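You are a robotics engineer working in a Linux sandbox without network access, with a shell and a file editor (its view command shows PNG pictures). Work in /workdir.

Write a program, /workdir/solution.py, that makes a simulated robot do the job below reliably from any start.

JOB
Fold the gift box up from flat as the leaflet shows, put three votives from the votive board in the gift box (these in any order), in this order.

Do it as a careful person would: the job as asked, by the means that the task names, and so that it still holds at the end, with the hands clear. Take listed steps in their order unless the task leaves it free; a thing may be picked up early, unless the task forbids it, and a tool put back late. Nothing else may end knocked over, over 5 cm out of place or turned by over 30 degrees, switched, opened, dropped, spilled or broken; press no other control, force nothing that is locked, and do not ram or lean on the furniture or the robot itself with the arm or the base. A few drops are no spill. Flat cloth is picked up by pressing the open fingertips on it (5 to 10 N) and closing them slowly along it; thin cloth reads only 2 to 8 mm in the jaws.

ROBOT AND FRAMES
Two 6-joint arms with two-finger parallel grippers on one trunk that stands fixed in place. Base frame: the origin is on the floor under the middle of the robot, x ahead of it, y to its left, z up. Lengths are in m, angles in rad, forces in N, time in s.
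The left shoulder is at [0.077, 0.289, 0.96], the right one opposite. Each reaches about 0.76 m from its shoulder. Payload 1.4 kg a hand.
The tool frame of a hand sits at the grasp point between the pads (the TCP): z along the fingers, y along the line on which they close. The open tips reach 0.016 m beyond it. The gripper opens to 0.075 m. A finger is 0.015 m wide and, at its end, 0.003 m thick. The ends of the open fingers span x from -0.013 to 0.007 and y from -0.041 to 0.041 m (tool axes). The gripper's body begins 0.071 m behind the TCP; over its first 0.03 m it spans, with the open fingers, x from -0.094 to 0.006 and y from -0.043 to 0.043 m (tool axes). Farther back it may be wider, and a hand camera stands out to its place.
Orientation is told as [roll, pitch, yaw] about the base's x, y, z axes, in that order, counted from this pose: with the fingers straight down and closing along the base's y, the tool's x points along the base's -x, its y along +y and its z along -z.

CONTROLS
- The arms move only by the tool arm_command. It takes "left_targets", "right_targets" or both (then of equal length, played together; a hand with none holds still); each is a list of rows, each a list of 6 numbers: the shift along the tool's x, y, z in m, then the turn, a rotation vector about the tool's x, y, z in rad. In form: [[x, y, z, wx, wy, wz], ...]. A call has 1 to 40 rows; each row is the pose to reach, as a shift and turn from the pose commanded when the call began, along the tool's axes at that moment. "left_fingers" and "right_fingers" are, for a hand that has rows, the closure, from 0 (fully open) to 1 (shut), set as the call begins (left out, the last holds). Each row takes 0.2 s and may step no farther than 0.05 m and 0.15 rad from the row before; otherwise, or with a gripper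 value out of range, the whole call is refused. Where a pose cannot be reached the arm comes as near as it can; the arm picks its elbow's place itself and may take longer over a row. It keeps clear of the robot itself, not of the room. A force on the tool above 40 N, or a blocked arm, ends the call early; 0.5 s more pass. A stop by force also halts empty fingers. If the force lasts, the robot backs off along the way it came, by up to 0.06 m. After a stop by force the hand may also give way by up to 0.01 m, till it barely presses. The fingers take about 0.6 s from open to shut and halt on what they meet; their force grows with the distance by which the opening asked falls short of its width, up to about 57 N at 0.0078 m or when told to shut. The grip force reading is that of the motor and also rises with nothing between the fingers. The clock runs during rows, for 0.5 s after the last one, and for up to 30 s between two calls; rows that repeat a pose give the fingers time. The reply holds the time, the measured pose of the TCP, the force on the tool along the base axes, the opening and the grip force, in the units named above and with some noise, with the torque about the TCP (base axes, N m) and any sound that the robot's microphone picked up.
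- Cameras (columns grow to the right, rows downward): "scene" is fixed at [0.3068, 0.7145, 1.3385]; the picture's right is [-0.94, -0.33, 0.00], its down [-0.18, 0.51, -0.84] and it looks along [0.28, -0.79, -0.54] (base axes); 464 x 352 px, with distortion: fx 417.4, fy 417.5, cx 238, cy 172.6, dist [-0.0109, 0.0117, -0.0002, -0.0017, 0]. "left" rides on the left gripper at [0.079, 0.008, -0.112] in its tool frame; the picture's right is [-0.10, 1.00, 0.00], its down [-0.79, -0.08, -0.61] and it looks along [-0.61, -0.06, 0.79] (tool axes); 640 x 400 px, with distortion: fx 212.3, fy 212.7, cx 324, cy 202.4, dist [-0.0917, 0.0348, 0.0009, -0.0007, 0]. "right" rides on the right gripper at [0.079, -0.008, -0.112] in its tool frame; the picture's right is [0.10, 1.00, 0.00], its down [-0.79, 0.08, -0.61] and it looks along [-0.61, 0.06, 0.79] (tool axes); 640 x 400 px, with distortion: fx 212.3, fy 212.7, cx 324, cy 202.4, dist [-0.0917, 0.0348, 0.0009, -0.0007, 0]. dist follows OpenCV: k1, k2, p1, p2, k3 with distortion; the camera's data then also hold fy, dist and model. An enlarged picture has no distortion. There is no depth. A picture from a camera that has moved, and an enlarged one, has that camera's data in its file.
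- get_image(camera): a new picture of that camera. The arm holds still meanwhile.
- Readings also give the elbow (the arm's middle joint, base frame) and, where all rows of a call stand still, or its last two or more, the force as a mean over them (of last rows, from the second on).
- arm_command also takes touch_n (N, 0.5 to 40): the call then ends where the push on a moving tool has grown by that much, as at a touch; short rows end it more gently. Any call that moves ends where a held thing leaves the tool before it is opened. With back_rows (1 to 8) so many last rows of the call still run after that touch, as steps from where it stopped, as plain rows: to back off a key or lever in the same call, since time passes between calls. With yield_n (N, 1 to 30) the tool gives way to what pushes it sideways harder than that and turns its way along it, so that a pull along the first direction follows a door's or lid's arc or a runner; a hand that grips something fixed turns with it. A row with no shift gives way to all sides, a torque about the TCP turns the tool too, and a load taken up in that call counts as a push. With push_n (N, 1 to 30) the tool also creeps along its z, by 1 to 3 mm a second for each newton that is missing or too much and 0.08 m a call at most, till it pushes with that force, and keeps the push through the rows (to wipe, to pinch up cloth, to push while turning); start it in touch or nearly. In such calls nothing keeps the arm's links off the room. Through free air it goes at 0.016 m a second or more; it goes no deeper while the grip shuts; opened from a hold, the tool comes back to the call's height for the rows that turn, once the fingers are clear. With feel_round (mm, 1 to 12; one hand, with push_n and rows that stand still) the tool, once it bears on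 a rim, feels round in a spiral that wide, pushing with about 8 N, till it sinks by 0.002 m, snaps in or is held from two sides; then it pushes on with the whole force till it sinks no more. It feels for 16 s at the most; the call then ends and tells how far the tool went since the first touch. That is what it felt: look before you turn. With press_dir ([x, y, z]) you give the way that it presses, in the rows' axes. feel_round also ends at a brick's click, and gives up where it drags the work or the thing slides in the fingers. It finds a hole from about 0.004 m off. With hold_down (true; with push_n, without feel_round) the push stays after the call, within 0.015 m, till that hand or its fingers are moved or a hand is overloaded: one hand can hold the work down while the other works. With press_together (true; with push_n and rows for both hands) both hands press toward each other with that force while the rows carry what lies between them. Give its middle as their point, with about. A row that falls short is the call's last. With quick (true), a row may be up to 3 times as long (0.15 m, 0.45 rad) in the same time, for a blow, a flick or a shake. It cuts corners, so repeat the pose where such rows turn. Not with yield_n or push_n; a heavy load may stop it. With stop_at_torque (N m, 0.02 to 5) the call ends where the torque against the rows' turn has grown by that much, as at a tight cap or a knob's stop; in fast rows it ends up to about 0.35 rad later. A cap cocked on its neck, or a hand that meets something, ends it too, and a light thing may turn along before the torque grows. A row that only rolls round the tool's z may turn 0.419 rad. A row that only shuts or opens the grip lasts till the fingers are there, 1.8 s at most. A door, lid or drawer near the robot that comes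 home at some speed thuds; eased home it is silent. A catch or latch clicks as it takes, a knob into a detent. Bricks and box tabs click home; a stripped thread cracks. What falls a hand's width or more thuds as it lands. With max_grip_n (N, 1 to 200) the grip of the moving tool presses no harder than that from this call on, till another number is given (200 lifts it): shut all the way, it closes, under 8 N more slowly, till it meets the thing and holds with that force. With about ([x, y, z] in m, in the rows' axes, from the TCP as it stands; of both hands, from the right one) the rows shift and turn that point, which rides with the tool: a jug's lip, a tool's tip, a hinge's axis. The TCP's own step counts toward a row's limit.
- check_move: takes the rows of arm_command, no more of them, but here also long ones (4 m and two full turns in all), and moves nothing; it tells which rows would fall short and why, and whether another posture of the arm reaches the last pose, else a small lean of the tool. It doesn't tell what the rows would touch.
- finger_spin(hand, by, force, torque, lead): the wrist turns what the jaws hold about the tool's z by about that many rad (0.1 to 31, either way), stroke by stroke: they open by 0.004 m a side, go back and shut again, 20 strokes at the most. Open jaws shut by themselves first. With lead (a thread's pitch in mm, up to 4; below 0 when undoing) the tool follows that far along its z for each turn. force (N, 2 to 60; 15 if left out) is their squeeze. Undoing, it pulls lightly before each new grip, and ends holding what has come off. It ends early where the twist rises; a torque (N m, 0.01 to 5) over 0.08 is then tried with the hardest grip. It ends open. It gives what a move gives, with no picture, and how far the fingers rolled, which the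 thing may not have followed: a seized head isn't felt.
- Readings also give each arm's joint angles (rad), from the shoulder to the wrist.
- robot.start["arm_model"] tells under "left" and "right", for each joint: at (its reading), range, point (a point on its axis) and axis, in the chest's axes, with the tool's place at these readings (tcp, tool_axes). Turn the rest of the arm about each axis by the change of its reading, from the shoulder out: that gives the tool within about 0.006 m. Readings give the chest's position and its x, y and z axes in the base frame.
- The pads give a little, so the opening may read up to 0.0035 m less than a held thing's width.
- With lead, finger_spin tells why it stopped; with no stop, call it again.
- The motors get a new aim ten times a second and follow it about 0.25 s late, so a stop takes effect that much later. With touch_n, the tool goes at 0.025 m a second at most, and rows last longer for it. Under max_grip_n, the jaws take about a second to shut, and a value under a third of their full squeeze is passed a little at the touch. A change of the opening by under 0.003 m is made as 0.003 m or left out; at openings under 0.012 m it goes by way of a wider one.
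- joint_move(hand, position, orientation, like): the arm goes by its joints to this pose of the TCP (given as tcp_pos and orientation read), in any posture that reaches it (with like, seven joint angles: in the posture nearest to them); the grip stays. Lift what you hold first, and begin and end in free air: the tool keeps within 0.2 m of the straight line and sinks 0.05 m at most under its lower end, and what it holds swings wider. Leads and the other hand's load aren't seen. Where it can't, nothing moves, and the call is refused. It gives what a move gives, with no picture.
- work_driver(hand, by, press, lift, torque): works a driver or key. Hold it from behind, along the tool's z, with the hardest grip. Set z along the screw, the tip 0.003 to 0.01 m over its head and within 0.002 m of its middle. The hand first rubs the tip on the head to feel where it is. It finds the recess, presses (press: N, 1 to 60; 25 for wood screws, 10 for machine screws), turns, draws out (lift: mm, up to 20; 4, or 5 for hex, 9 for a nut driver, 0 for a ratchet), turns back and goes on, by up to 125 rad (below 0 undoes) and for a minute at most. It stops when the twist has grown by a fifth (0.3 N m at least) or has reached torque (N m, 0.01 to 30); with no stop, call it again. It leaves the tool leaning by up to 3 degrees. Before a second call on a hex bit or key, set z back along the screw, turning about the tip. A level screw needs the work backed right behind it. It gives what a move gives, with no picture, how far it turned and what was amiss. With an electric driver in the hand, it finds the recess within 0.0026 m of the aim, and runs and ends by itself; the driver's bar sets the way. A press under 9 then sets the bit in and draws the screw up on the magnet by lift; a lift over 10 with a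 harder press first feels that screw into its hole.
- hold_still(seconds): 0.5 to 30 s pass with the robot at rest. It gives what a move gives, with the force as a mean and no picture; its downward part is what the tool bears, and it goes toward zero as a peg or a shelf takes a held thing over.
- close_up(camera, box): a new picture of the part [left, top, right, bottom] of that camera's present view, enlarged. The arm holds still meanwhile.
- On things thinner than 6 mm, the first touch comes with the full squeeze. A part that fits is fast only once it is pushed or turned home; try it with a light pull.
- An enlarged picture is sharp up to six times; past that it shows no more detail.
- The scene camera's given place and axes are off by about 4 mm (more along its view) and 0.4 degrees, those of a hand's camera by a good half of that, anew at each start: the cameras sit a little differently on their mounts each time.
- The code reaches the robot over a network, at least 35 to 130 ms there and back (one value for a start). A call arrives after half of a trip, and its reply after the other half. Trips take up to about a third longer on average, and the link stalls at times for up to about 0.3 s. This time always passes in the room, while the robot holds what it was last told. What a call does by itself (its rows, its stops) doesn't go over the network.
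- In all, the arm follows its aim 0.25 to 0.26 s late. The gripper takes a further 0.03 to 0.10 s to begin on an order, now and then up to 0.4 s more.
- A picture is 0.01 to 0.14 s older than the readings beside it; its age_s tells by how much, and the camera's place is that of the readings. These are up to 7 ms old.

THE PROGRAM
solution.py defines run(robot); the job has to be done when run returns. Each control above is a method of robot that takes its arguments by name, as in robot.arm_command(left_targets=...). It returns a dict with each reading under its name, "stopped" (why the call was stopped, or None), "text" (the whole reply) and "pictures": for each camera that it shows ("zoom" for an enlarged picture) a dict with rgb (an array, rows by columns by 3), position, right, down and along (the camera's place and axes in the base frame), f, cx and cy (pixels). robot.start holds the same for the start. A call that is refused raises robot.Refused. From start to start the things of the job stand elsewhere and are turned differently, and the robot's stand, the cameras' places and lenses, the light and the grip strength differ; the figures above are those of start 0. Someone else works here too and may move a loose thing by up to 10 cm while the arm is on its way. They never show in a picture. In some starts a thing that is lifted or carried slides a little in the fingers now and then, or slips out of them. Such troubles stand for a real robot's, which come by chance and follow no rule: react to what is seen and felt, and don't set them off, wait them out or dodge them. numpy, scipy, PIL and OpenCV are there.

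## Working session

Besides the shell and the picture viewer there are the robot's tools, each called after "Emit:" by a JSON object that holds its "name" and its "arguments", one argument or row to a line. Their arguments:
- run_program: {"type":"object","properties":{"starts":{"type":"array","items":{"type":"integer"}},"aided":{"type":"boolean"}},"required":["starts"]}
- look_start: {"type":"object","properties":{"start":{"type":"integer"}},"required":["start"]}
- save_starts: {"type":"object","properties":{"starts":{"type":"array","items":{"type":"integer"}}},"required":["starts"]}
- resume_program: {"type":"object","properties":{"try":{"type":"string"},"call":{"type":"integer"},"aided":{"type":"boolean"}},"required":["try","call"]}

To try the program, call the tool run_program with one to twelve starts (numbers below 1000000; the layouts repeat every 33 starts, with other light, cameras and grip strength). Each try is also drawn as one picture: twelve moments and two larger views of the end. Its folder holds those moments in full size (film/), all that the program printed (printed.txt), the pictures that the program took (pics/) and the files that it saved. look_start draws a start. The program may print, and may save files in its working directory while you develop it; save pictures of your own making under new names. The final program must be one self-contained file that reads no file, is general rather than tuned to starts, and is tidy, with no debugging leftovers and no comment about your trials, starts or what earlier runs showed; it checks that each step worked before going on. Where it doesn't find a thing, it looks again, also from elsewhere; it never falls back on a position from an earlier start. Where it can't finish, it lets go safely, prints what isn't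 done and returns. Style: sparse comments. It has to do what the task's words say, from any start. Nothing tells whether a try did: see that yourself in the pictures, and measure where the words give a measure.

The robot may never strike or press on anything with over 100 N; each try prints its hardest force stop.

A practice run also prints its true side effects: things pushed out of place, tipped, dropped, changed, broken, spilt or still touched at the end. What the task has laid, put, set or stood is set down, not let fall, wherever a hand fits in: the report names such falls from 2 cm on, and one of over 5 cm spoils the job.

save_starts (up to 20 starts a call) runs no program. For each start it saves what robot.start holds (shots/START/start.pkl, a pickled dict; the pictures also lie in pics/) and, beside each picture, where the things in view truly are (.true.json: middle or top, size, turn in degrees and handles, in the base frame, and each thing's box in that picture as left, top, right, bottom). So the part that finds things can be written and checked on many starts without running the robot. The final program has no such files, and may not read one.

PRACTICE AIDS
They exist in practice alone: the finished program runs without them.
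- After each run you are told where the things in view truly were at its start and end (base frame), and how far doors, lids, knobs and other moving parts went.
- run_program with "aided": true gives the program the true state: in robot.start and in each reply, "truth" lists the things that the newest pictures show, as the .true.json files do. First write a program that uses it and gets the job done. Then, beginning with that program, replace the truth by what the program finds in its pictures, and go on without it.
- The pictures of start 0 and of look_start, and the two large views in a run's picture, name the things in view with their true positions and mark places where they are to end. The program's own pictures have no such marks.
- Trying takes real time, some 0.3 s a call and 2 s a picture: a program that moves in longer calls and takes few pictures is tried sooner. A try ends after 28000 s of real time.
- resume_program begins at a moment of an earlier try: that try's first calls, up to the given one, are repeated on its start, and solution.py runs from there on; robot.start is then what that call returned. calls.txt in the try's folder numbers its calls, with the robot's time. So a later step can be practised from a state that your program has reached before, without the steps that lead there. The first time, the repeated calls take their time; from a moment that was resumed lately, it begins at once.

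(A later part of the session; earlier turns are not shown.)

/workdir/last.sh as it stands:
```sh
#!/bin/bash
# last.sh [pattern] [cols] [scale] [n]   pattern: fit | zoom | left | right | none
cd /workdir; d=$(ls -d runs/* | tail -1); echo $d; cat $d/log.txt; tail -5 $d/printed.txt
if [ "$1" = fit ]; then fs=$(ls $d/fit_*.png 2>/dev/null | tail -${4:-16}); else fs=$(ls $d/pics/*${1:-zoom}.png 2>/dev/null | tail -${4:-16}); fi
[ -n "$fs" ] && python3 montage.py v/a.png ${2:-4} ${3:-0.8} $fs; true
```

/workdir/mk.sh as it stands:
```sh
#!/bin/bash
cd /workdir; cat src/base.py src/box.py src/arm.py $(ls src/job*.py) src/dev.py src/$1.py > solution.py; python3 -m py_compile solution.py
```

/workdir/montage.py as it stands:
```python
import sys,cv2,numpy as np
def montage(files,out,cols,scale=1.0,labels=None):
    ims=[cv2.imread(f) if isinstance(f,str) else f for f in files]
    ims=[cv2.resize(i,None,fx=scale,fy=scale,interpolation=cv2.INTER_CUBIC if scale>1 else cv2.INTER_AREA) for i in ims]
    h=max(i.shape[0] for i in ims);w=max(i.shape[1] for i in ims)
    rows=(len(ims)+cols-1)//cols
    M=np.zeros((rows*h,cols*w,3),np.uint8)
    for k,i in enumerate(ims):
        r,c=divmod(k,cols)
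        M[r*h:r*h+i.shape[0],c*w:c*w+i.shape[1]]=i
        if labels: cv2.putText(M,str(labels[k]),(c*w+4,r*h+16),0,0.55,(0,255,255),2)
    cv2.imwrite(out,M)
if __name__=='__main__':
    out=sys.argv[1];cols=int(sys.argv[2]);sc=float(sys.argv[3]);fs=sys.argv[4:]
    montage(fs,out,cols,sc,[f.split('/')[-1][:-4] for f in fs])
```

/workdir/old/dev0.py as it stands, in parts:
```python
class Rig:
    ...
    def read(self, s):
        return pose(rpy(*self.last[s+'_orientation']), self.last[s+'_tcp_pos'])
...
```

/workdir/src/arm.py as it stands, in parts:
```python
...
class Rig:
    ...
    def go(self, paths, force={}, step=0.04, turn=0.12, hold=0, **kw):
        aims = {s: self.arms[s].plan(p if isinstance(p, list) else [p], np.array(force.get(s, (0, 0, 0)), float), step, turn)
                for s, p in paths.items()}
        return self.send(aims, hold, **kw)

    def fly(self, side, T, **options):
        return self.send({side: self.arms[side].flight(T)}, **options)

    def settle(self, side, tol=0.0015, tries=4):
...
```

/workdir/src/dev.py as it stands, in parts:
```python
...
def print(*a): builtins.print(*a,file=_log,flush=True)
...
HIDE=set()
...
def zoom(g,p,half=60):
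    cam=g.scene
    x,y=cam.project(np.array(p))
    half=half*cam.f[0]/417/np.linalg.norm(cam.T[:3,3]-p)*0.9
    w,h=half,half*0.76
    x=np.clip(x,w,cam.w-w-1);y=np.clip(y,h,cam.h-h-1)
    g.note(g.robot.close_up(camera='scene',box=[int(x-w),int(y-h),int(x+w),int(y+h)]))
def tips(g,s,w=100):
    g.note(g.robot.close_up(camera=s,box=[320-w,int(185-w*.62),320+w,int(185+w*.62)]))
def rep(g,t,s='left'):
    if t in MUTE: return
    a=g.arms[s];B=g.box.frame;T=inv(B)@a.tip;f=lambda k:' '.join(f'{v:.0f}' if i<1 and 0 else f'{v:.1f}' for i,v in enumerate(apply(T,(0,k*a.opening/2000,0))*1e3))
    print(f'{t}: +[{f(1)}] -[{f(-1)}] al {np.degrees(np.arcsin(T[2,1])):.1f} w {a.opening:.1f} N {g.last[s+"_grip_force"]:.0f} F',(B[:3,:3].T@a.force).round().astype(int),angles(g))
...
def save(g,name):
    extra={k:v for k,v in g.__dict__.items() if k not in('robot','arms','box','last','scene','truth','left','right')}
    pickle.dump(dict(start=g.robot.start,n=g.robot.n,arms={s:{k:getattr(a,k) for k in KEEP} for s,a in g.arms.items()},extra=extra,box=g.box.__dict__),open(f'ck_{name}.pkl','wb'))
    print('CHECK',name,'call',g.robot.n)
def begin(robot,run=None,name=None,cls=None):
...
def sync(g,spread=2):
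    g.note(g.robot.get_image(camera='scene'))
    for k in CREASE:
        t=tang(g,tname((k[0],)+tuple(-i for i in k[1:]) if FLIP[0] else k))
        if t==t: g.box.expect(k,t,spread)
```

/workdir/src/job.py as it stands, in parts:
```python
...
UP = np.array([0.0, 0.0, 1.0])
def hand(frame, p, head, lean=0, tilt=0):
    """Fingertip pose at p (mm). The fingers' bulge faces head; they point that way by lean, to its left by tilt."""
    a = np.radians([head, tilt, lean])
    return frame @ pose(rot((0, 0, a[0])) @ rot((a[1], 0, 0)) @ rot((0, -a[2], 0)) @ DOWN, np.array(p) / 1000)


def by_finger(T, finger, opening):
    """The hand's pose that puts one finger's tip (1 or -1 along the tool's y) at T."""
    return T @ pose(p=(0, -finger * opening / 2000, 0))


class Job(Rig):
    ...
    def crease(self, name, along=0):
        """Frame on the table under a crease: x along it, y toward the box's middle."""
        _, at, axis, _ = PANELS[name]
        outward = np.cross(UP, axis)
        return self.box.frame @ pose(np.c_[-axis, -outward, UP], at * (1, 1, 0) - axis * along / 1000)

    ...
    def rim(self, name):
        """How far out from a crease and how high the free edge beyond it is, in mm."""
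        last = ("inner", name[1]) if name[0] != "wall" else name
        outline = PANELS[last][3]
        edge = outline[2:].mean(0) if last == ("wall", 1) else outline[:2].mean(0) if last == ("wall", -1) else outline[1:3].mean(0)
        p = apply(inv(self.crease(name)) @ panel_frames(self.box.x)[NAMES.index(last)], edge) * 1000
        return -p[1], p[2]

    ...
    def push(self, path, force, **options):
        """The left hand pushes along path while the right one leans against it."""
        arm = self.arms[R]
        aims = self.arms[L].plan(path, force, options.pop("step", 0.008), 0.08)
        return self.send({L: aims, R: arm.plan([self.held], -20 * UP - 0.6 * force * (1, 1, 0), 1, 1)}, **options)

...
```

View /workdir/v/b.png

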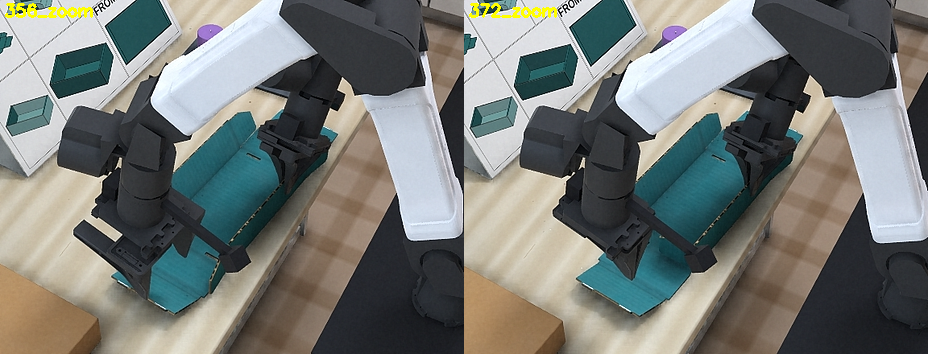

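```bash
cd /workdir; cat > src/e26.py <<'E'
def run(robot):
    g=begin(robot,'052','ears');robot=g.robot;HIDE.update(["rbe","rfe"])
    sync(g);name=('outer',-1);K=g.crease(name,10);arm=g.arms[L]
    er,ez=g.rim(name);print('rim',er,ez)
    def at(r,z,gam,w): return by_finger(hand(K,(0,-r,z),180,0,gam),-1,w)
    def F(i,d): return K[:3,1]*i-UP*d
    z0=max(ez-13,4)
    g.fly(L,at(er+14,ez+40,25,0),fingers={L:0},max_grip_n=10)
    g.go({L:at(er+10,z0,25,0)},step=0.012);g.settle(L);rep(g,'start')
    for r,z,gam,w,fi,fd in ((er-5,z0,25,0,2,0),(93,29,25,0,2.5,-.5),(74,57,25,0,2.5,-1),(41,82,25,0,2.5,0),(5,87,25,50,2.5,1.5),(-15,72,25,50,2,3),(-25,55,25,50,2,4),(-38,42,12,42,4,5)):
        g.push([at(r,z,gam,w)],F(fi,fd),fingers={L:w},max_grip_n=200);rep(g,f'{r:.0f},{z:.0f}')
        if r in(74,5,-25,-38): zoom(g,K[:3,3]+(0,0,.05),100)
    save(g,'over')
E
./mk.sh e26
```

```text
(no output)
```

Emit:
{"name": "resume_program", "arguments": {
  "try": "052_start12",
  "call": 321,
  "aided": true
}}

```text
start 12: the program ran to its end; ended at 476 s after 16 calls; force stops 0; side effects: fair box front is still touched; fair box left roll is still touched; fair box left inner is still touched; picture: runs/053_start12/film.png
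truly, at the start (base frame, m): gift box middle [0.442, 0.194, 0.741], turned -88.0 degrees; votive middle [0.404, -0.104, 0.769], turned -88.0 degrees; gift box inside top [0.446, 0.194, 0.743], turned -88.0 degrees; votive middle [0.578, -0.098, 0.769], turned -88.0 degrees; votive middle [0.491, -0.101, 0.769], turned -88.0 degrees; gift box front wall middle [0.359, 0.191, 0.741], turned to -0.0 degrees (shut 90.0, open 0.0); gift box right front ear middle [0.365, 0.066, 0.741], turned to -0.0 degrees (shut 90.0, open 0.0); gift box left front ear middle [0.355, 0.315, 0.741], turned to -0.0 degrees (shut 90.0, open 0.0); gift box right outer wall middle [0.447, 0.064, 0.741], turned to 0.0 degrees (shut 90.0, open 0.0); gift box right wall top middle [0.449, 0.034, 0.741], turned to -0.0 degrees (shut 90.0, open 0.0); gift box left outer wall middle [0.436, 0.324, 0.741], turned to 0.0 degrees (shut 90.0, open 0.0); gift box right inner wall middle [0.45, 0.005, 0.741], turned to -0.0 degrees (shut 90.0, open 0.0); gift box left wall top middle [0.435, 0.354, 0.741], turned to -0.0 degrees (shut 90.0, open 0.0); gift box back wall middle [0.525, 0.198, 0.741], turned to -0.0 degrees (shut 90.0, open 0.0); gift box left inner wall middle [0.434, 0.383, 0.741], turned to -0.0 degrees (shut 90.0, open 0.0); gift box right back ear middle [0.529, 0.073, 0.741], turned to -0.0 degrees (shut 90.0, open 0.0)
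truly, at the end (base frame, m): gift box middle [0.381, 0.19, 0.741], turned -96.0 degrees; gift box inside top [0.384, 0.19, 0.743], turned -96.0 degrees; votive middle [0.491, -0.101, 0.769], turned -88.0 degrees; gift box left inner wall middle [0.388, 0.267, 0.795], turned to 94.2 degrees (shut 90.0, open 0.0); gift box left wall top middle [0.391, 0.293, 0.798], turned to 9.8 degrees (shut 90.0, open 0.0); gift box front wall middle [0.324, 0.196, 0.768], turned to 88.3 degrees (shut 90.0, open 0.0); gift box left outer wall middle [0.391, 0.293, 0.768], turned to 89.9 degrees (shut 90.0, open 0.0); gift box left front ear middle [0.359, 0.293, 0.767], turned to 89.5 degrees (shut 90.0, open 0.0); gift box left back ear middle [0.43, 0.286, 0.773], turned to 89.6 degrees (shut 90.0, open 0.0); gift box right front ear middle [0.307, 0.073, 0.767], turned to -8.7 degrees (shut 90.0, open 0.0); gift box right outer wall middle [0.367, 0.061, 0.742], turned to 0.7 degrees (shut 90.0, open 0.0); gift box back wall middle [0.444, 0.184, 0.767], turned to 74.1 degrees (shut 90.0, open 0.0); gift box right wall top middle [0.364, 0.031, 0.742], turned to -0.1 degrees (shut 90.0, open 0.0); gift box right back ear middle [0.432, 0.06, 0.765], turned to -2.9 degrees (shut 90.0, open 0.0); gift box right inner wall middle [0.361, 0.002, 0.742], turned to -0.1 degrees (shut 90.0, open 0.0); votive board middle [0.491, -0.101, 0.743], turned -88.0 degrees
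truly, parts that move: gift box front wall turns from 90 (shut) to 0 (open) degrees: -0 at the start, -0 to 88.8 on the way, 88.3 at the end; gift box right front ear turns from 90 (shut) to 0 (open) degrees: -0 at the start, -8.8 to -0 on the way, -8.7 at the end; gift box left front ear turns from 90 (shut) to 0 (open) degrees: -0 at the start, -7.7 to 169.1 on the way, 89.5 at the end; gift box right outer wall turns from 90 (shut) to 0 (open) degrees: 0 at the start, -0.2 to 1 on the way, 0.7 at the end; gift box right wall top turns from 90 (shut) to 0 (open) degrees: -0 at the start, -0.1 to -0 on the way, -0.1 at the end; gift box left outer wall turns from 90 (shut) to 0 (open) degrees: 0 at the start, -0.1 to 89.9 on the way, 89.9 at the end; gift box right inner wall turns from 90 (shut) to 0 (open) degrees: -0 at the start, -0.1 to -0 on the way, -0.1 at the end; gift box left wall top turns from 90 (shut) to 0 (open) degrees: -0 at the start, -0 to 12.7 on the way, 9.8 at the end
```

```bash
cd /workdir; ./last.sh zoom 2 1 4
```

```text
runs/053_start12
rim 105.91503677013753 20.57590919019715
start: +[-219.4 -10.1 8.0] -[-219.4 -10.1 8.0] al 25.2 w 0.0 N 0 F [-1 -2  1] bw=73 fw=88 lbe=74 lfe=87 liw=21 box 0.380 0.190 -96
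101,8: +[-215.8 -10.7 12.2] -[-215.8 -10.7 12.2] al 27.6 w 0.0 N 0 F [-6  1  1] bw=73 fw=88 lbe=74 lfe=87 liw=25 box 0.380 0.190 -96
93,29: +[-202.6 -10.0 32.5] -[-202.6 -10.0 32.5] al 27.0 w 0.0 N 0 F [-3  0  0] bw=73 fw=88 lbe=74 lfe=87 liw=41 low=2 lwt=8 box 0.380 0.190 -96
74,57: +[-179.9 -10.4 57.3] -[-179.9 -10.4 57.3] al 25.9 w 0.0 N 0 F [-2  0 -1] bw=73 fw=88 lbe=74 lfe=87 liw=49 low=15 lwt=13 box 0.380 0.190 -96
41,82: +[-143.6 -10.8 78.5] -[-143.6 -10.8 78.5] al 25.3 w 0.0 N 0 F [-1  0 -1] bw=73 fw=88 lbe=74 lfe=87 liw=55 low=38 lwt=12 box 0.380 0.190 -96
5,87: +[-152.2 -10.8 102.0] -[-107.0 -10.9 80.9] al 25.0 w 49.9 N 0 F [-1  0 -1] bw=73 fw=88 lbe=77 lfe=87 liw=67 low=58 lwt=10 box 0.380 0.190 -96
-15,72: +[-131.9 -10.8 90.1] -[-86.5 -10.6 69.3] al 24.6 w 49.9 N 0 F [-1  0  2] bw=73 fw=88 lbe=81 lfe=87 liw=83 low=68 lwt=12 box 0.380 0.190 -96
-25,55: +[-119.9 -10.4 76.3] -[-74.7 -10.5 55.7] al 24.5 w 49.7 N 0 F [-1 -1  6] bw=73 fw=88 lbe=91 lfe=88 liw=99 low=78 lwt=11 box 0.381 0.190 -96
-38,42: +[-99.0 -10.1 58.9] -[-57.8 -10.1 50.5] al 11.5 w 42.0 N 1 F [ 0  1 10] bw=74 fw=88 lbe=90 lfe=90 liw=94 low=90 lwt=10 box 0.381 0.190 -96
CHECK over call 337
```

View /workdir/v/a.png

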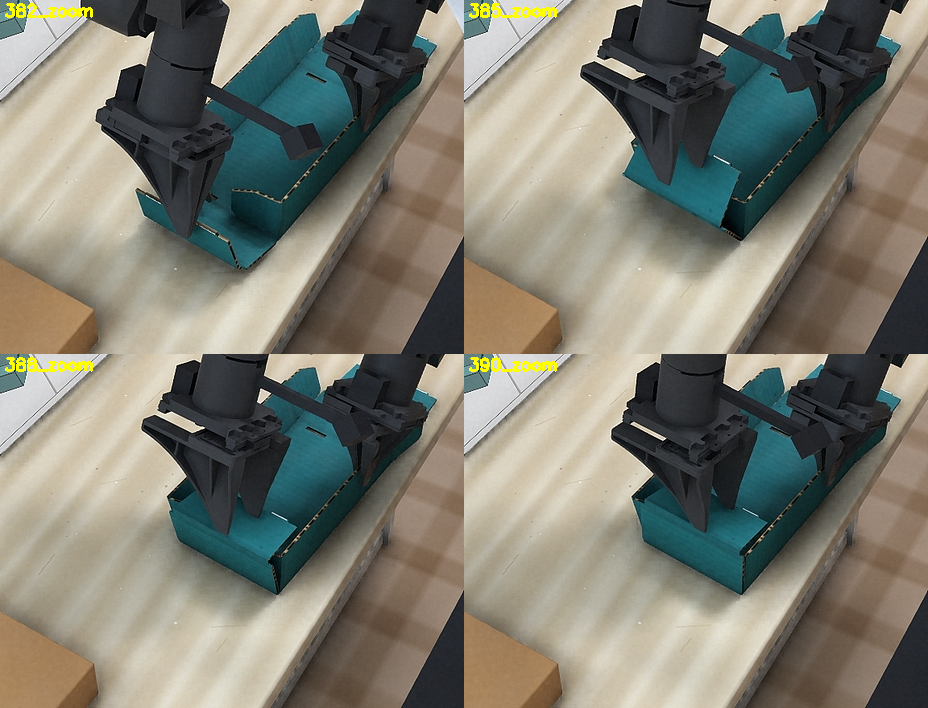

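```bash
cd /workdir; cat > src/e26.py <<'E'
def run(robot):
    g=begin(robot,'052','ears');robot=g.robot;HIDE.update(["rbe","rfe"])
    sync(g);name=('outer',-1);K=g.crease(name,10);arm=g.arms[L]
    er,ez=g.rim(name);print('rim',er,ez)
    def at(r,z,gam,w): return by_finger(hand(K,(0,-r,z),180,0,-gam),-1,w)
    def F(i,d): return K[:3,1]*i-UP*d
    z0=max(ez-13,4)
    g.fly(L,at(er+20,ez+40,20,0),fingers={L:0},max_grip_n=10)
    g.go({L:at(er+12,z0,20,0)},step=0.012);g.settle(L);rep(g,'start')
    for r,z,gam,w,fi,fd in ((er-5,z0,20,0,2,0),(93,29,20,0,2.5,-.5),(74,57,20,0,2.5,-1),(41,80,20,0,2,0),(5,84,20,50,1.5,1),(-15,72,20,50,1,2),(-25,55,20,50,1,3),(-30,42,15,45,2,4),(-30,32,10,38,2,5)):
        g.push([at(r,z,gam,w)],F(fi,fd),fingers={L:w},max_grip_n=200);rep(g,f'{r:.0f},{z:.0f}')
        if z in(42,32): zoom(g,K[:3,3]+(0,0,.05),100)
    save(g,'over')
    for w,gam,N in((28,5,15),(18,2,25),(10,0,35),(10,0,55)):
        g.push([at(2-w,26,gam,w)],F(1,4),fingers={L:w-8},max_grip_n=N,hold=4);rep(g,f'w{w}')
    zoom(g,K[:3,3]+(0,0,.05),100)
    save(g,'shut')
    g.go({L:at(-18,26,0,30)},fingers={L:30},max_grip_n=200,hold=2);rep(g,'open')
    g.go({L:at(-18,90,0,30)});rep(g,'up')
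    zoom(g,K[:3,3]+(0,0,.05),100)
E
./mk.sh e26
```

```text
(no output)
```

Emit:
{"name": "resume_program", "arguments": {
  "try": "052_start12",
  "call": 321,
  "aided": true
}}

```text
start 12: the program ran to its end; ended at 490 s after 24 calls; force stops 0; side effects: fair box front is still touched; picture: runs/054_start12/film.png
truly, at the start (base frame, m): gift box middle [0.442, 0.194, 0.741], turned -88.0 degrees; votive middle [0.404, -0.104, 0.769], turned -88.0 degrees; gift box inside top [0.446, 0.194, 0.743], turned -88.0 degrees; votive middle [0.578, -0.098, 0.769], turned -88.0 degrees; votive middle [0.491, -0.101, 0.769], turned -88.0 degrees; gift box front wall middle [0.359, 0.191, 0.741], turned to -0.0 degrees (shut 90.0, open 0.0); gift box right front ear middle [0.365, 0.066, 0.741], turned to -0.0 degrees (shut 90.0, open 0.0); gift box left front ear middle [0.355, 0.315, 0.741], turned to -0.0 degrees (shut 90.0, open 0.0); gift box right outer wall middle [0.447, 0.064, 0.741], turned to 0.0 degrees (shut 90.0, open 0.0); gift box right wall top middle [0.449, 0.034, 0.741], turned to -0.0 degrees (shut 90.0, open 0.0); gift box left outer wall middle [0.436, 0.324, 0.741], turned to 0.0 degrees (shut 90.0, open 0.0); gift box right inner wall middle [0.45, 0.005, 0.741], turned to -0.0 degrees (shut 90.0, open 0.0); gift box left wall top middle [0.435, 0.354, 0.741], turned to -0.0 degrees (shut 90.0, open 0.0); gift box back wall middle [0.525, 0.198, 0.741], turned to -0.0 degrees (shut 90.0, open 0.0); gift box left inner wall middle [0.434, 0.383, 0.741], turned to -0.0 degrees (shut 90.0, open 0.0); gift box right back ear middle [0.529, 0.073, 0.741], turned to -0.0 degrees (shut 90.0, open 0.0)
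truly, at the end (base frame, m): gift box middle [0.381, 0.19, 0.742], turned -96.0 degrees; votive middle [0.404, -0.104, 0.769], turned -88.0 degrees; gift box inside top [0.385, 0.19, 0.743], turned -96.0 degrees; votive middle [0.578, -0.098, 0.769], turned -88.0 degrees; votive middle [0.491, -0.101, 0.769], turned -88.0 degrees; gift box left inner wall middle [0.393, 0.308, 0.806], turned to 71.3 degrees (shut 90.0, open 0.0); gift box front wall middle [0.324, 0.196, 0.768], turned to 88.7 degrees (shut 90.0, open 0.0); gift box left wall top middle [0.395, 0.327, 0.786], turned to 18.8 degrees (shut 90.0, open 0.0); gift box right front ear middle [0.307, 0.073, 0.767], turned to -8.7 degrees (shut 90.0, open 0.0); gift box left front ear middle [0.359, 0.294, 0.767], turned to 86.8 degrees (shut 90.0, open 0.0); gift box left outer wall middle [0.393, 0.31, 0.762], turned to 51.4 degrees (shut 90.0, open 0.0); gift box left back ear middle [0.428, 0.291, 0.771], turned to 78.7 degrees (shut 90.0, open 0.0); gift box right outer wall middle [0.367, 0.061, 0.742], turned to 0.7 degrees (shut 90.0, open 0.0); gift box right wall top middle [0.364, 0.031, 0.742], turned to -0.1 degrees (shut 90.0, open 0.0); gift box back wall middle [0.441, 0.184, 0.768], turned to 79.7 degrees (shut 90.0, open 0.0); gift box right back ear middle [0.43, 0.06, 0.766], turned to -2.9 degrees (shut 90.0, open 0.0)
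truly, parts that move: gift box front wall turns from 90 (shut) to 0 (open) degrees: -0 at the start, -0 to 88.7 on the way, 88.7 at the end; gift box right front ear turns from 90 (shut) to 0 (open) degrees: -0 at the start, -8.7 to -0 on the way, -8.7 at the end; gift box left front ear turns from 90 (shut) to 0 (open) degrees: -0 at the start, -0 to 113.9 on the way, 86.8 at the end; gift box right outer wall turns from 90 (shut) to 0 (open) degrees: 0 at the start, 0 to 0.7 on the way, 0.7 at the end; gift box right wall top turns from 90 (shut) to 0 (open) degrees: -0 at the start, -0.1 to -0 on the way, -0.1 at the end; gift box left outer wall turns from 90 (shut) to 0 (open) degrees: 0 at the start, 0 to 91.3 on the way, 51.4 at the end; gift box right inner wall turns from 90 (shut) to 0 (open) degrees: -0 at the start, -0 to -0 on the way, -0 at the end; gift box left wall top turns from 90 (shut) to 0 (open) degrees: -0 at the start, -0.4 to 43.3 on the way, 18.8 at the end
```

```bash
cd /workdir; ./last.sh zoom 2 1 4
```

```text
runs/054_start12
rim 105.91503677013753 20.57590919019715
start: +[-221.5 -9.2 7.6] -[-221.5 -9.2 7.6] al -19.8 w 0.0 N 0 F [ 0 -2  1] bw=73 fw=88 lbe=74 lfe=87 liw=21 lwt=1 box 0.380 0.190 -96
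101,8: +[-205.9 -14.0 7.2] -[-205.9 -14.0 7.2] al -20.3 w 0.0 N 0 F [-6  1  0] bw=73 fw=88 lbe=74 lfe=87 liw=24 box 0.380 0.190 -96
93,29: +[-192.8 -14.5 28.5] -[-192.8 -14.5 28.5] al -20.7 w 0.0 N 0 F [-4  2  0] bw=73 fw=88 lbe=74 lfe=87 liw=39 low=3 lwt=8 box 0.380 0.190 -96
74,57: +[-170.6 -14.5 55.9] -[-170.6 -14.5 55.9] al -21.9 w 0.0 N 0 F [-2  2 -2] bw=73 fw=88 lbe=74 lfe=87 liw=44 low=19 lwt=11 box 0.380 0.190 -96
41,80: +[-141.0 -14.9 78.7] -[-141.0 -14.9 78.7] al -21.2 w 0.0 N 0 F [-2  3  0] bw=73 fw=88 lbe=74 lfe=87 liw=43 low=43 lwt=11 box 0.380 0.190 -96
5,84: +[-152.1 -15.0 66.5] -[-105.6 -14.3 84.7] al -21.4 w 49.9 N 0 F [-2  2  1] bw=73 fw=88 lbe=80 lfe=87 liw=48 low=65 lwt=12 box 0.380 0.190 -96
-15,72: +[-131.5 -14.2 53.8] -[-84.9 -13.8 71.6] al -20.9 w 49.9 N 0 F [-2  2  2] bw=73 fw=88 lbe=83 lfe=88 liw=70 low=73 lwt=14 box 0.380 0.190 -96
-25,55: +[-123.0 -14.3 37.0] -[-76.3 -13.9 54.7] al -20.8 w 49.9 N 1 F [-1 -1  3] bw=73 fw=88 lbe=85 lfe=88 liw=96 low=78 lwt=14 box 0.380 0.190 -96
-30,42: +[-103.6 -14.3 32.5] -[-60.8 -14.0 46.8] al -18.4 w 45.1 N 1 F [-1  1  6] bw=76 fw=88 lbe=111 lfe=90 liw=98 low=90 lwt=10 box 0.380 0.190 -96
  TEXT stopped in row 2 (left hand): the held thing left the tool; the commanded pose is now the measured one
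-30,32: +[-100.3 -14.4 38.0] -[-63.2 -14.0 47.2] al -13.8 w 38.2 N 14 F [0 0 3] bw=76 fw=88 lbe=109 lfe=103 liw=106 low=91 lwt=4 box 0.381 0.190 -96
CHECK over call 337
w28: +[-100.6 -14.4 39.1] -[-64.2 -14.0 44.1] al -7.9 w 36.7 N 12 F [-1  1 19] bw=77 fw=88 lbe=107 lfe=114 liw=107 low=91 lwt=6 box 0.381 0.190 -96
w18: +[-101.0 -14.0 39.9] -[-66.3 -13.7 43.2] al -5.5 w 34.8 N 20 F [-1  2 13] bw=78 fw=88 lbe=102 lfe=108 liw=116 low=91 box 0.381 0.190 -96
w10: +[-101.8 -13.0 34.5] -[-79.5 -12.9 35.3] al -2.2 w 22.3 N 12 F [ 1 -1  5] bw=79 fw=89 lbe=90 lfe=90 liw=132 low=90 lwt=11 box 0.381 0.190 -96
w10: +[-101.1 -12.6 34.7] -[-89.6 -12.6 34.8] al -0.7 w 11.5 N 36 F [ 0 -1  6] bw=80 fw=89 lbe=90 lfe=91 liw=125 low=90 lwt=42 box 0.381 0.190 -96
CHECK shut call 342
open: +[-109.7 -10.4 32.6] -[-79.7 -10.3 33.0] al -0.7 w 30.0 N 0 F [1 0 1] bw=80 fw=89 lbe=89 lfe=89 liw=116 low=89 lwt=30 box 0.381 0.190 -96
up: +[-114.2 -1.1 90.1] -[-84.2 -1.0 89.9] al 0.5 w 30.0 N 0 F [ 0  0 -1] bw=80 fw=89 lbe=79 lfe=87 liw=72 low=52 lwt=19 box 0.381 0.190 -96
```

View /workdir/v/a.png

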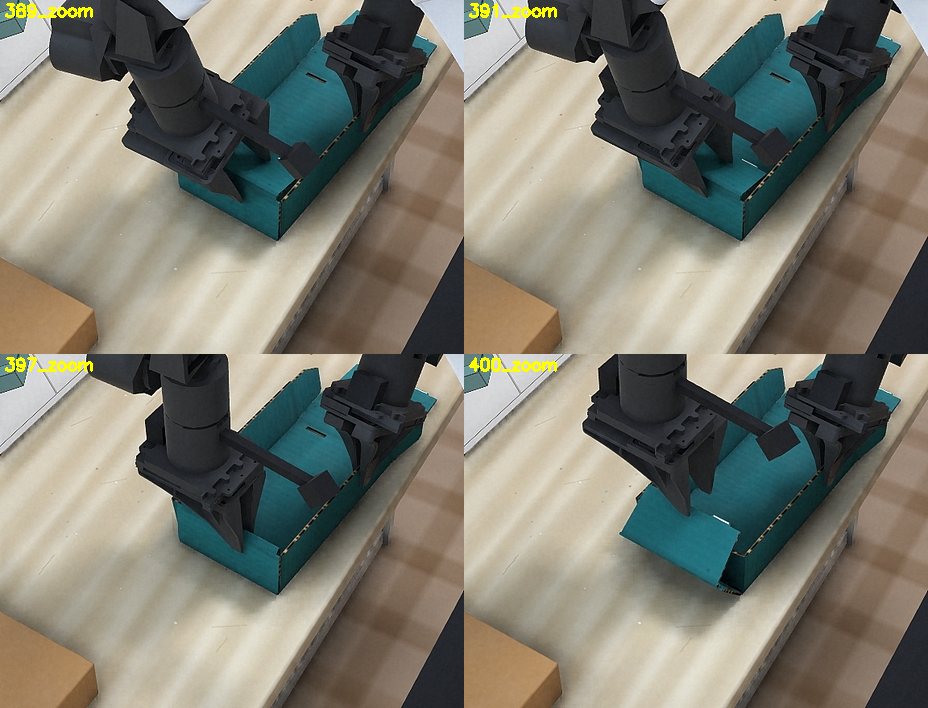

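```bash
cd /workdir; cat > src/e27.py <<'E'
def run(robot):
    g=begin(robot,'054','shut');robot=g.robot;HIDE.update(["rbe","rfe"])
    name=('outer',-1);K=g.crease(name,10);arm=g.arms[L]
    def at(r,z,gam,w): return by_finger(hand(K,(0,-r,z),180,0,-gam),-1,w)
    def F(i,d): return K[:3,1]*i-UP*d
    g.push([at(-18,30,0,16)],F(2,2),fingers={L:16},max_grip_n=200,hold=2);rep(g,'loose')
    g.push([at(-18,10,0,16)],F(2,4));rep(g,'deep')
    g.push([at(-13,10,0,10)],F(1,2),fingers={L:0},max_grip_n=200,hold=6);rep(g,'squeeze')
    g.push([at(-13,10,0,10)],F(1,20),hold=2);rep(g,'down')
    tips(g,L,120)
    g.push([at(-18,12,0,16)],F(2,2),fingers={L:16},max_grip_n=200,hold=2);rep(g,'loose')
    g.push([at(-16,38,0,16)],F(2,0));rep(g,'up')
    for gam in (-15,-30,-40):
        a=np.radians(-gam);w=11*np.cos(a)+22*np.sin(a)
        g.push([at(-14,38,gam,w)],F(1,3),fingers={L:w});rep(g,f'g{gam}')
    for d in (12,20,28):
        g.push([at(-14,34,gam,w)],F(1,d),hold=1);rep(g,f'p{d}')
    zoom(g,K[:3,3]+(0,0,.05),100)
    g.push([at(-14,34,gam,w)],F(1,d),fingers={L:0},max_grip_n=40,hold=5);rep(g,f'p{d}')
    zoom(g,K[:3,3]+(0,0,.05),100)
E
./mk.sh e27
```

```text
(no output)
```

Emit:
{"name": "resume_program", "arguments": {
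  "try": "054_start12",
  "call": 342,
  "aided": true
}}

```text
start 12: the program ran to its end; ended at 507 s after 16 calls; force stops 0; side effects: fair box front is still touched; fair box left side is still touched; fair box left roll is still touched; fair box left inner is still touched; picture: runs/055_start12/film.png
truly, at the start (base frame, m): gift box middle [0.442, 0.194, 0.741], turned -88.0 degrees; votive middle [0.404, -0.104, 0.769], turned -88.0 degrees; gift box inside top [0.446, 0.194, 0.743], turned -88.0 degrees; votive middle [0.578, -0.098, 0.769], turned -88.0 degrees; votive middle [0.491, -0.101, 0.769], turned -88.0 degrees; gift box front wall middle [0.359, 0.191, 0.741], turned to -0.0 degrees (shut 90.0, open 0.0); gift box right front ear middle [0.365, 0.066, 0.741], turned to -0.0 degrees (shut 90.0, open 0.0); gift box left front ear middle [0.355, 0.315, 0.741], turned to -0.0 degrees (shut 90.0, open 0.0); gift box right outer wall middle [0.447, 0.064, 0.741], turned to 0.0 degrees (shut 90.0, open 0.0); gift box right wall top middle [0.449, 0.034, 0.741], turned to -0.0 degrees (shut 90.0, open 0.0); gift box left outer wall middle [0.436, 0.324, 0.741], turned to 0.0 degrees (shut 90.0, open 0.0); gift box right inner wall middle [0.45, 0.005, 0.741], turned to -0.0 degrees (shut 90.0, open 0.0); gift box left wall top middle [0.435, 0.354, 0.741], turned to -0.0 degrees (shut 90.0, open 0.0); gift box back wall middle [0.525, 0.198, 0.741], turned to -0.0 degrees (shut 90.0, open 0.0); gift box left inner wall middle [0.434, 0.383, 0.741], turned to -0.0 degrees (shut 90.0, open 0.0); gift box right back ear middle [0.529, 0.073, 0.741], turned to -0.0 degrees (shut 90.0, open 0.0)
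truly, at the end (base frame, m): gift box middle [0.381, 0.19, 0.741], turned -96.0 degrees; votive middle [0.404, -0.104, 0.769], turned -88.0 degrees; gift box inside top [0.385, 0.19, 0.743], turned -96.0 degrees; votive middle [0.578, -0.098, 0.769], turned -88.0 degrees; votive middle [0.491, -0.101, 0.769], turned -88.0 degrees; gift box left wall top middle [0.392, 0.289, 0.796], turned to 58.3 degrees (shut 90.0, open 0.0); gift box left inner wall middle [0.392, 0.286, 0.772], turned to 121.1 degrees (shut 90.0, open 0.0); gift box left outer wall middle [0.392, 0.292, 0.768], turned to 90.5 degrees (shut 90.0, open 0.0); gift box left front ear middle [0.36, 0.293, 0.767], turned to 90.0 degrees (shut 90.0, open 0.0); gift box front wall middle [0.324, 0.196, 0.768], turned to 88.6 degrees (shut 90.0, open 0.0); gift box left back ear middle [0.427, 0.285, 0.77], turned to 90.0 degrees (shut 90.0, open 0.0); gift box right front ear middle [0.307, 0.073, 0.767], turned to -8.7 degrees (shut 90.0, open 0.0); gift box right outer wall middle [0.367, 0.061, 0.742], turned to 0.7 degrees (shut 90.0, open 0.0); gift box back wall middle [0.441, 0.183, 0.768], turned to 81.8 degrees (shut 90.0, open 0.0); gift box right wall top middle [0.364, 0.031, 0.742], turned to -0.1 degrees (shut 90.0, open 0.0); gift box right back ear middle [0.429, 0.059, 0.766], turned to -2.9 degrees (shut 90.0, open 0.0)
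truly, parts that move: gift box front wall turns from 90 (shut) to 0 (open) degrees: -0 at the start, -0 to 91.7 on the way, 88.6 at the end; gift box right front ear turns from 90 (shut) to 0 (open) degrees: -0 at the start, -8.7 to -0 on the way, -8.7 at the end; gift box left front ear turns from 90 (shut) to 0 (open) degrees: -0 at the start, -0 to 113.9 on the way, 90 at the end; gift box right outer wall turns from 90 (shut) to 0 (open) degrees: 0 at the start, 0 to 0.7 on the way, 0.7 at the end; gift box right wall top turns from 90 (shut) to 0 (open) degrees: -0 at the start, -0.1 to -0 on the way, -0.1 at the end; gift box left outer wall turns from 90 (shut) to 0 (open) degrees: 0 at the start, 0 to 91.3 on the way, 90.5 at the end; gift box right inner wall turns from 90 (shut) to 0 (open) degrees: -0 at the start, -0 to -0 on the way, -0 at the end; gift box left wall top turns from 90 (shut) to 0 (open) degrees: -0 at the start, -0.4 to 58.3 on the way, 58.3 at the end
```

```bash
cd /workdir; ./last.sh zoom 3 0.8 4
```

```text
runs/055_start12
loose: +[-100.0 -11.5 33.3] -[-83.4 -11.5 33.3] al -0.2 w 16.6 N 4 F [-2  0  2] bw=80 fw=89 lbe=90 lfe=90 liw=124 low=90 lwt=34 box 0.381 0.190 -96
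deep: +[-100.3 -11.1 17.0] -[-83.3 -11.1 17.0] al -0.0 w 17.0 N 6 F [-3  1 12] bw=80 fw=89 lbe=90 lfe=90 liw=124 low=90 lwt=43 box 0.381 0.190 -96
squeeze: +[-101.6 -11.2 11.6] -[-93.4 -11.2 11.4] al 0.8 w 8.2 N 53 F [ 0 -1  8] bw=81 fw=89 lbe=90 lfe=90 liw=123 low=90 lwt=57 box 0.381 0.190 -96
down: +[-101.2 -11.6 10.9] -[-92.8 -11.6 10.7] al 0.9 w 8.4 N 54 F [-1  1 24] bw=81 fw=89 lbe=90 lfe=90 liw=122 low=90 lwt=57 box 0.381 0.190 -96
loose: +[-100.0 -12.1 2.4] -[-85.8 -12.1 2.3] al 0.4 w 14.2 N 4 F [-3  1 -3] bw=81 fw=89 lbe=90 lfe=90 liw=122 low=90 lwt=52 box 0.381 0.190 -96
up: +[-100.6 -12.7 28.9] -[-86.4 -12.8 28.9] al 0.1 w 14.2 N 3 F [-1  0 -5] bw=81 fw=92 lbe=90 lfe=90 liw=121 low=90 lwt=48 box 0.381 0.190 -96 t3
g-15: +[-104.8 -13.1 33.3] -[-89.2 -13.1 29.5] al 13.9 w 16.1 N 7 F [-3 -2 -2] bw=81 fw=91 lbe=90 lfe=90 liw=123 low=90 lwt=51 box 0.381 0.190 -96 t3
g-30: +[-107.4 -12.4 39.1] -[-89.7 -12.4 29.5] al 28.6 w 20.2 N 10 F [-3 -2 -1] bw=81 fw=89 lbe=90 lfe=90 liw=123 low=90 lwt=52 box 0.381 0.190 -96
g-40: +[-106.0 -11.6 46.0] -[-88.7 -11.6 32.1] al 38.8 w 22.1 N 7 F [-4 -2  0] bw=81 fw=89 lbe=90 lfe=90 liw=123 low=90 lwt=51 box 0.381 0.190 -96
p12: +[-104.5 -11.3 43.7] -[-87.7 -11.2 29.8] al 39.7 w 21.8 N 7 F [-3  0 13] bw=81 fw=89 lbe=90 lfe=90 liw=122 low=90 lwt=54 box 0.381 0.190 -96
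p20: +[-104.4 -11.4 42.2] -[-87.2 -11.2 28.0] al 39.6 w 22.3 N 9 F [-2  1 19] bw=82 fw=89 lbe=90 lfe=90 liw=121 low=90 lwt=55 box 0.381 0.190 -96
p28: +[-104.2 -11.8 40.4] -[-88.4 -11.6 27.2] al 39.9 w 20.6 N 41 F [-3  1 29] bw=82 fw=89 lbe=90 lfe=90 liw=122 low=91 lwt=58 box 0.381 0.190 -96
p28: +[-104.4 -11.8 40.5] -[-88.3 -11.6 27.1] al 39.7 w 20.9 N 41 F [-2  0 29] bw=82 fw=89 lbe=90 lfe=90 liw=121 low=90 lwt=58 box 0.381 0.190 -96
```

```bash
cd /workdir; cat > src/e26.py <<'E'
def run(robot):
    g=begin(robot,'052','ears');robot=g.robot;HIDE.update(["rbe","rfe"])
    sync(g);name=('outer',-1);K=g.crease(name,10);arm=g.arms[L]
    er,ez=g.rim(name);print('rim',er,ez)
    def at(r,z,gam,w): return by_finger(hand(K,(0,-r+3,z),180,0,-gam),-1,w)
    def F(i,d): return K[:3,1]*i-UP*d
    z0=max(ez-15,4)
    g.fly(L,at(er+20,ez+40,20,0),fingers={L:0},max_grip_n=10)
    g.go({L:at(er+15,z0,20,0)},step=0.012);g.settle(L);rep(g,'start')
    for r,z,gam,w,fi,fd in ((er-3,z0,20,0,1,0),(90,22,20,0,1.5,-.5),(63,38,20,0,1.5,-1),(43,60,20,0,1.5,0),(15,71,20,24,1.5,0),(-12,71,20,24,2,1),(-20,64,20,24,3,3),(-22,57,20,24,3,5),(-22,49,15,24,3,7),(-19,41,10,22,3,7)):
        g.push([at(r,z,gam,w)],F(fi,fd),fingers={L:w},max_grip_n=200);rep(g,f'{r:.0f},{z:.0f}')
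        if z in(57,41): zoom(g,K[:3,3]+(0,0,.05),100)
    save(g,'over')
    for w,gam,N in((16,5,15),(10,0,35)):
        g.push([at(2-w,30,gam,w)],F(1,8),fingers={L:w-8},max_grip_n=N,hold=4);rep(g,f'w{w}')
    zoom(g,K[:3,3]+(0,0,.05),100)
    save(g,'shut')
E
./mk.sh e26
```

```text
(no output)
```

Emit:
{"name": "resume_program", "arguments": {
  "try": "052_start12",
  "call": 321,
  "aided": true
}}

```text
start 12: the program ran to its end; ended at 486 s after 22 calls; force stops 0; side effects: fair box front is still touched; fair box left inner is still touched; picture: runs/056_start12/film.png
truly, at the start (base frame, m): gift box middle [0.442, 0.194, 0.741], turned -88.0 degrees; votive middle [0.404, -0.104, 0.769], turned -88.0 degrees; gift box inside top [0.446, 0.194, 0.743], turned -88.0 degrees; votive middle [0.578, -0.098, 0.769], turned -88.0 degrees; votive middle [0.491, -0.101, 0.769], turned -88.0 degrees; gift box front wall middle [0.359, 0.191, 0.741], turned to -0.0 degrees (shut 90.0, open 0.0); gift box right front ear middle [0.365, 0.066, 0.741], turned to -0.0 degrees (shut 90.0, open 0.0); gift box left front ear middle [0.355, 0.315, 0.741], turned to -0.0 degrees (shut 90.0, open 0.0); gift box right outer wall middle [0.447, 0.064, 0.741], turned to 0.0 degrees (shut 90.0, open 0.0); gift box right wall top middle [0.449, 0.034, 0.741], turned to -0.0 degrees (shut 90.0, open 0.0); gift box left outer wall middle [0.436, 0.324, 0.741], turned to 0.0 degrees (shut 90.0, open 0.0); gift box right inner wall middle [0.45, 0.005, 0.741], turned to -0.0 degrees (shut 90.0, open 0.0); gift box left wall top middle [0.435, 0.354, 0.741], turned to -0.0 degrees (shut 90.0, open 0.0); gift box back wall middle [0.525, 0.198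, 0.741], turned to -0.0 degrees (shut 90.0, open 0.0); gift box left inner wall middle [0.434, 0.383, 0.741], turned to -0.0 degrees (shut 90.0, open 0.0); gift box right back ear middle [0.529, 0.073, 0.741], turned to -0.0 degrees (shut 90.0, open 0.0)
truly, at the end (base frame, m): gift box middle [0.38, 0.19, 0.741], turned -96.0 degrees; votive middle [0.404, -0.104, 0.769], turned -88.0 degrees; gift box inside top [0.384, 0.19, 0.743], turned -96.0 degrees; votive middle [0.578, -0.098, 0.769], turned -88.0 degrees; votive middle [0.491, -0.101, 0.769], turned -88.0 degrees; gift box left wall top middle [0.391, 0.29, 0.797], turned to 54.6 degrees (shut 90.0, open 0.0); gift box left inner wall middle [0.388, 0.262, 0.79], turned to 52.7 degrees (shut 90.0, open 0.0); gift box left outer wall middle [0.391, 0.293, 0.768], turned to 90.5 degrees (shut 90.0, open 0.0); gift box front wall middle [0.323, 0.196, 0.768], turned to 88.0 degrees (shut 90.0, open 0.0); gift box left front ear middle [0.358, 0.292, 0.768], turned to 91.6 degrees (shut 90.0, open 0.0); gift box left back ear middle [0.43, 0.282, 0.773], turned to 97.3 degrees (shut 90.0, open 0.0); gift box right front ear middle [0.307, 0.073, 0.767], turned to -8.7 degrees (shut 90.0, open 0.0); gift box right outer wall middle [0.367, 0.061, 0.742], turned to 0.7 degrees (shut 90.0, open 0.0); gift box right wall top middle [0.364, 0.031, 0.742], turned to -0.1 degrees (shut 90.0, open 0.0); gift box back wall middle [0.444, 0.184, 0.767], turned to 73.8 degrees (shut 90.0, open 0.0); gift box right back ear middle [0.432, 0.06, 0.765], turned to -2.9 degrees (shut 90.0, open 0.0)
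truly, parts that move: gift box front wall turns from 90 (shut) to 0 (open) degrees: -0 at the start, -0 to 88.3 on the way, 88 at the end; gift box right front ear turns from 90 (shut) to 0 (open) degrees: -0 at the start, -8.7 to -0 on the way, -8.7 at the end; gift box left front ear turns from 90 (shut) to 0 (open) degrees: -0 at the start, -0 to 93.9 on the way, 91.6 at the end; gift box right outer wall turns from 90 (shut) to 0 (open) degrees: 0 at the start, 0 to 0.7 on the way, 0.7 at the end; gift box right wall top turns from 90 (shut) to 0 (open) degrees: -0 at the start, -0.1 to -0 on the way, -0.1 at the end; gift box left outer wall turns from 90 (shut) to 0 (open) degrees: 0 at the start, 0 to 90.7 on the way, 90.5 at the end; gift box right inner wall turns from 90 (shut) to 0 (open) degrees: -0 at the start, -0 to -0 on the way, -0 at the end; gift box left wall top turns from 90 (shut) to 0 (open) degrees: -0 at the start, -0 to 54.6 on the way, 54.6 at the end
```

```bash
cd /workdir; ./last.sh zoom 3 0.8 4
```

```text
runs/056_start12
rim 105.91503677013753 20.57590919019715
start: +[-220.8 -8.2 7.0] -[-220.8 -8.2 7.0] al -20.1 w 0.0 N 0 F [ 0 -1 -1] bw=73 fw=88 lbe=74 lfe=87 liw=21 lwt=1 box 0.380 0.190 -96
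103,6: +[-206.0 -14.0 3.6] -[-206.0 -14.0 3.6] al -20.4 w 0.0 N 0 F [-5  1  0] bw=73 fw=88 lbe=74 lfe=87 liw=24 box 0.380 0.190 -96
90,22: +[-192.8 -14.2 21.9] -[-192.8 -14.2 21.9] al -20.1 w 0.0 N 0 F [-5  2  0] bw=73 fw=88 lbe=74 lfe=87 liw=41 lwt=8 box 0.380 0.190 -96
63,38: +[-166.0 -13.0 38.2] -[-166.0 -13.0 38.2] al -19.9 w 0.0 N 0 F [-3  2  1] bw=73 fw=88 lbe=74 lfe=87 liw=66 low=6 lwt=12 box 0.380 0.190 -96
43,60: +[-146.7 -13.7 56.6] -[-146.7 -13.7 56.6] al -19.6 w 0.0 N 0 F [-4  2 -1] bw=73 fw=88 lbe=74 lfe=87 liw=70 low=25 lwt=12 box 0.380 0.190 -96
15,71: +[-138.1 -13.0 60.7] -[-115.6 -12.9 68.9] al -20.2 w 24.0 N 0 F [-3  2  1] bw=73 fw=88 lbe=74 lfe=87 liw=74 low=51 lwt=13 box 0.380 0.190 -96
-12,71: +[-105.5 -12.8 62.0] -[-83.1 -12.8 70.7] al -21.2 w 24.0 N 0 F [-3  3  2] bw=73 fw=88 lbe=86 lfe=88 liw=69 low=79 lwt=10 box 0.380 0.190 -96
-20,64: +[-93.4 -12.6 62.0] -[-71.2 -12.4 71.1] al -22.3 w 24.0 N 0 F [-4  1  9] bw=73 fw=88 lbe=91 lfe=91 liw=58 low=91 lwt=9 box 0.380 0.190 -96
-22,57: +[-92.8 -12.7 61.6] -[-70.8 -12.3 70.6] al -22.3 w 23.8 N 0 F [-5  1 15] bw=73 fw=88 lbe=91 lfe=91 liw=58 low=91 lwt=13 box 0.380 0.190 -96
-22,49: +[-93.1 -12.7 61.2] -[-70.3 -12.3 68.2] al -17.0 w 23.8 N 0 F [-3  1 15] bw=73 fw=88 lbe=92 lfe=94 liw=60 low=91 lwt=14 box 0.380 0.190 -96
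-19,41: +[-92.8 -12.6 60.4] -[-69.6 -12.2 65.7] al -12.8 w 23.8 N 0 F [-2  1 19] bw=73 fw=88 lbe=92 lfe=94 liw=64 low=91 lwt=15 box 0.380 0.190 -96
CHECK over call 340
w16: +[-89.6 -12.7 55.8] -[-78.4 -12.4 57.2] al -7.1 w 11.3 N 0 F [ 2  0 28] bw=73 fw=88 lbe=97 lfe=93 liw=53 low=90 lwt=54 box 0.380 0.190 -96
w10: +[-89.2 -12.3 56.1] -[-86.1 -12.3 56.2] al -1.9 w 3.1 N 0 F [ 1  0 23] bw=74 fw=88 lbe=97 lfe=92 liw=53 low=90 lwt=55 box 0.380 0.190 -96
CHECK shut call 343
```

```bash
cd /workdir; python3 - <<'E'
s=open('src/e26.py').read()
a=s.index('    for r,z,gam');b=s.index('    save(g,\'shut\')')
s=s[:a]+'''    for r,z,gam,w,fi,fd in ((er-3,z0,20,0,1,0),(92,26,20,0,1,-1),(68,46,20,0,1,-1),(43,62,20,0,1,0),(15,72,25,42,1,0),(-12,70,25,42,1,1),(-20,64,25,42,1,3),(-22,57,25,42,1,5),(-22,50,22,30,2,7),(-20,42,15,25,2,8)):
        g.push([at(r,z,gam,w)],F(fi,fd),fingers={L:w},max_grip_n=200);rep(g,f'{r:.0f},{z:.0f}')
        if z in(57,42): zoom(g,K[:3,3]+(0,0,.05),100)
    save(g,'over')
    for w,gam,N in((16,5,15),(10,0,35)):
        g.push([at(2-w,30,gam,w)],F(1,8),fingers={L:w-8},max_grip_n=N,hold=4);rep(g,f'w{w}')
    zoom(g,K[:3,3]+(0,0,.05),100)
'''+s[b:]
open('src/e26.py','w').write(s)
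E
./mk.sh e26
```

```text
(no output)
```

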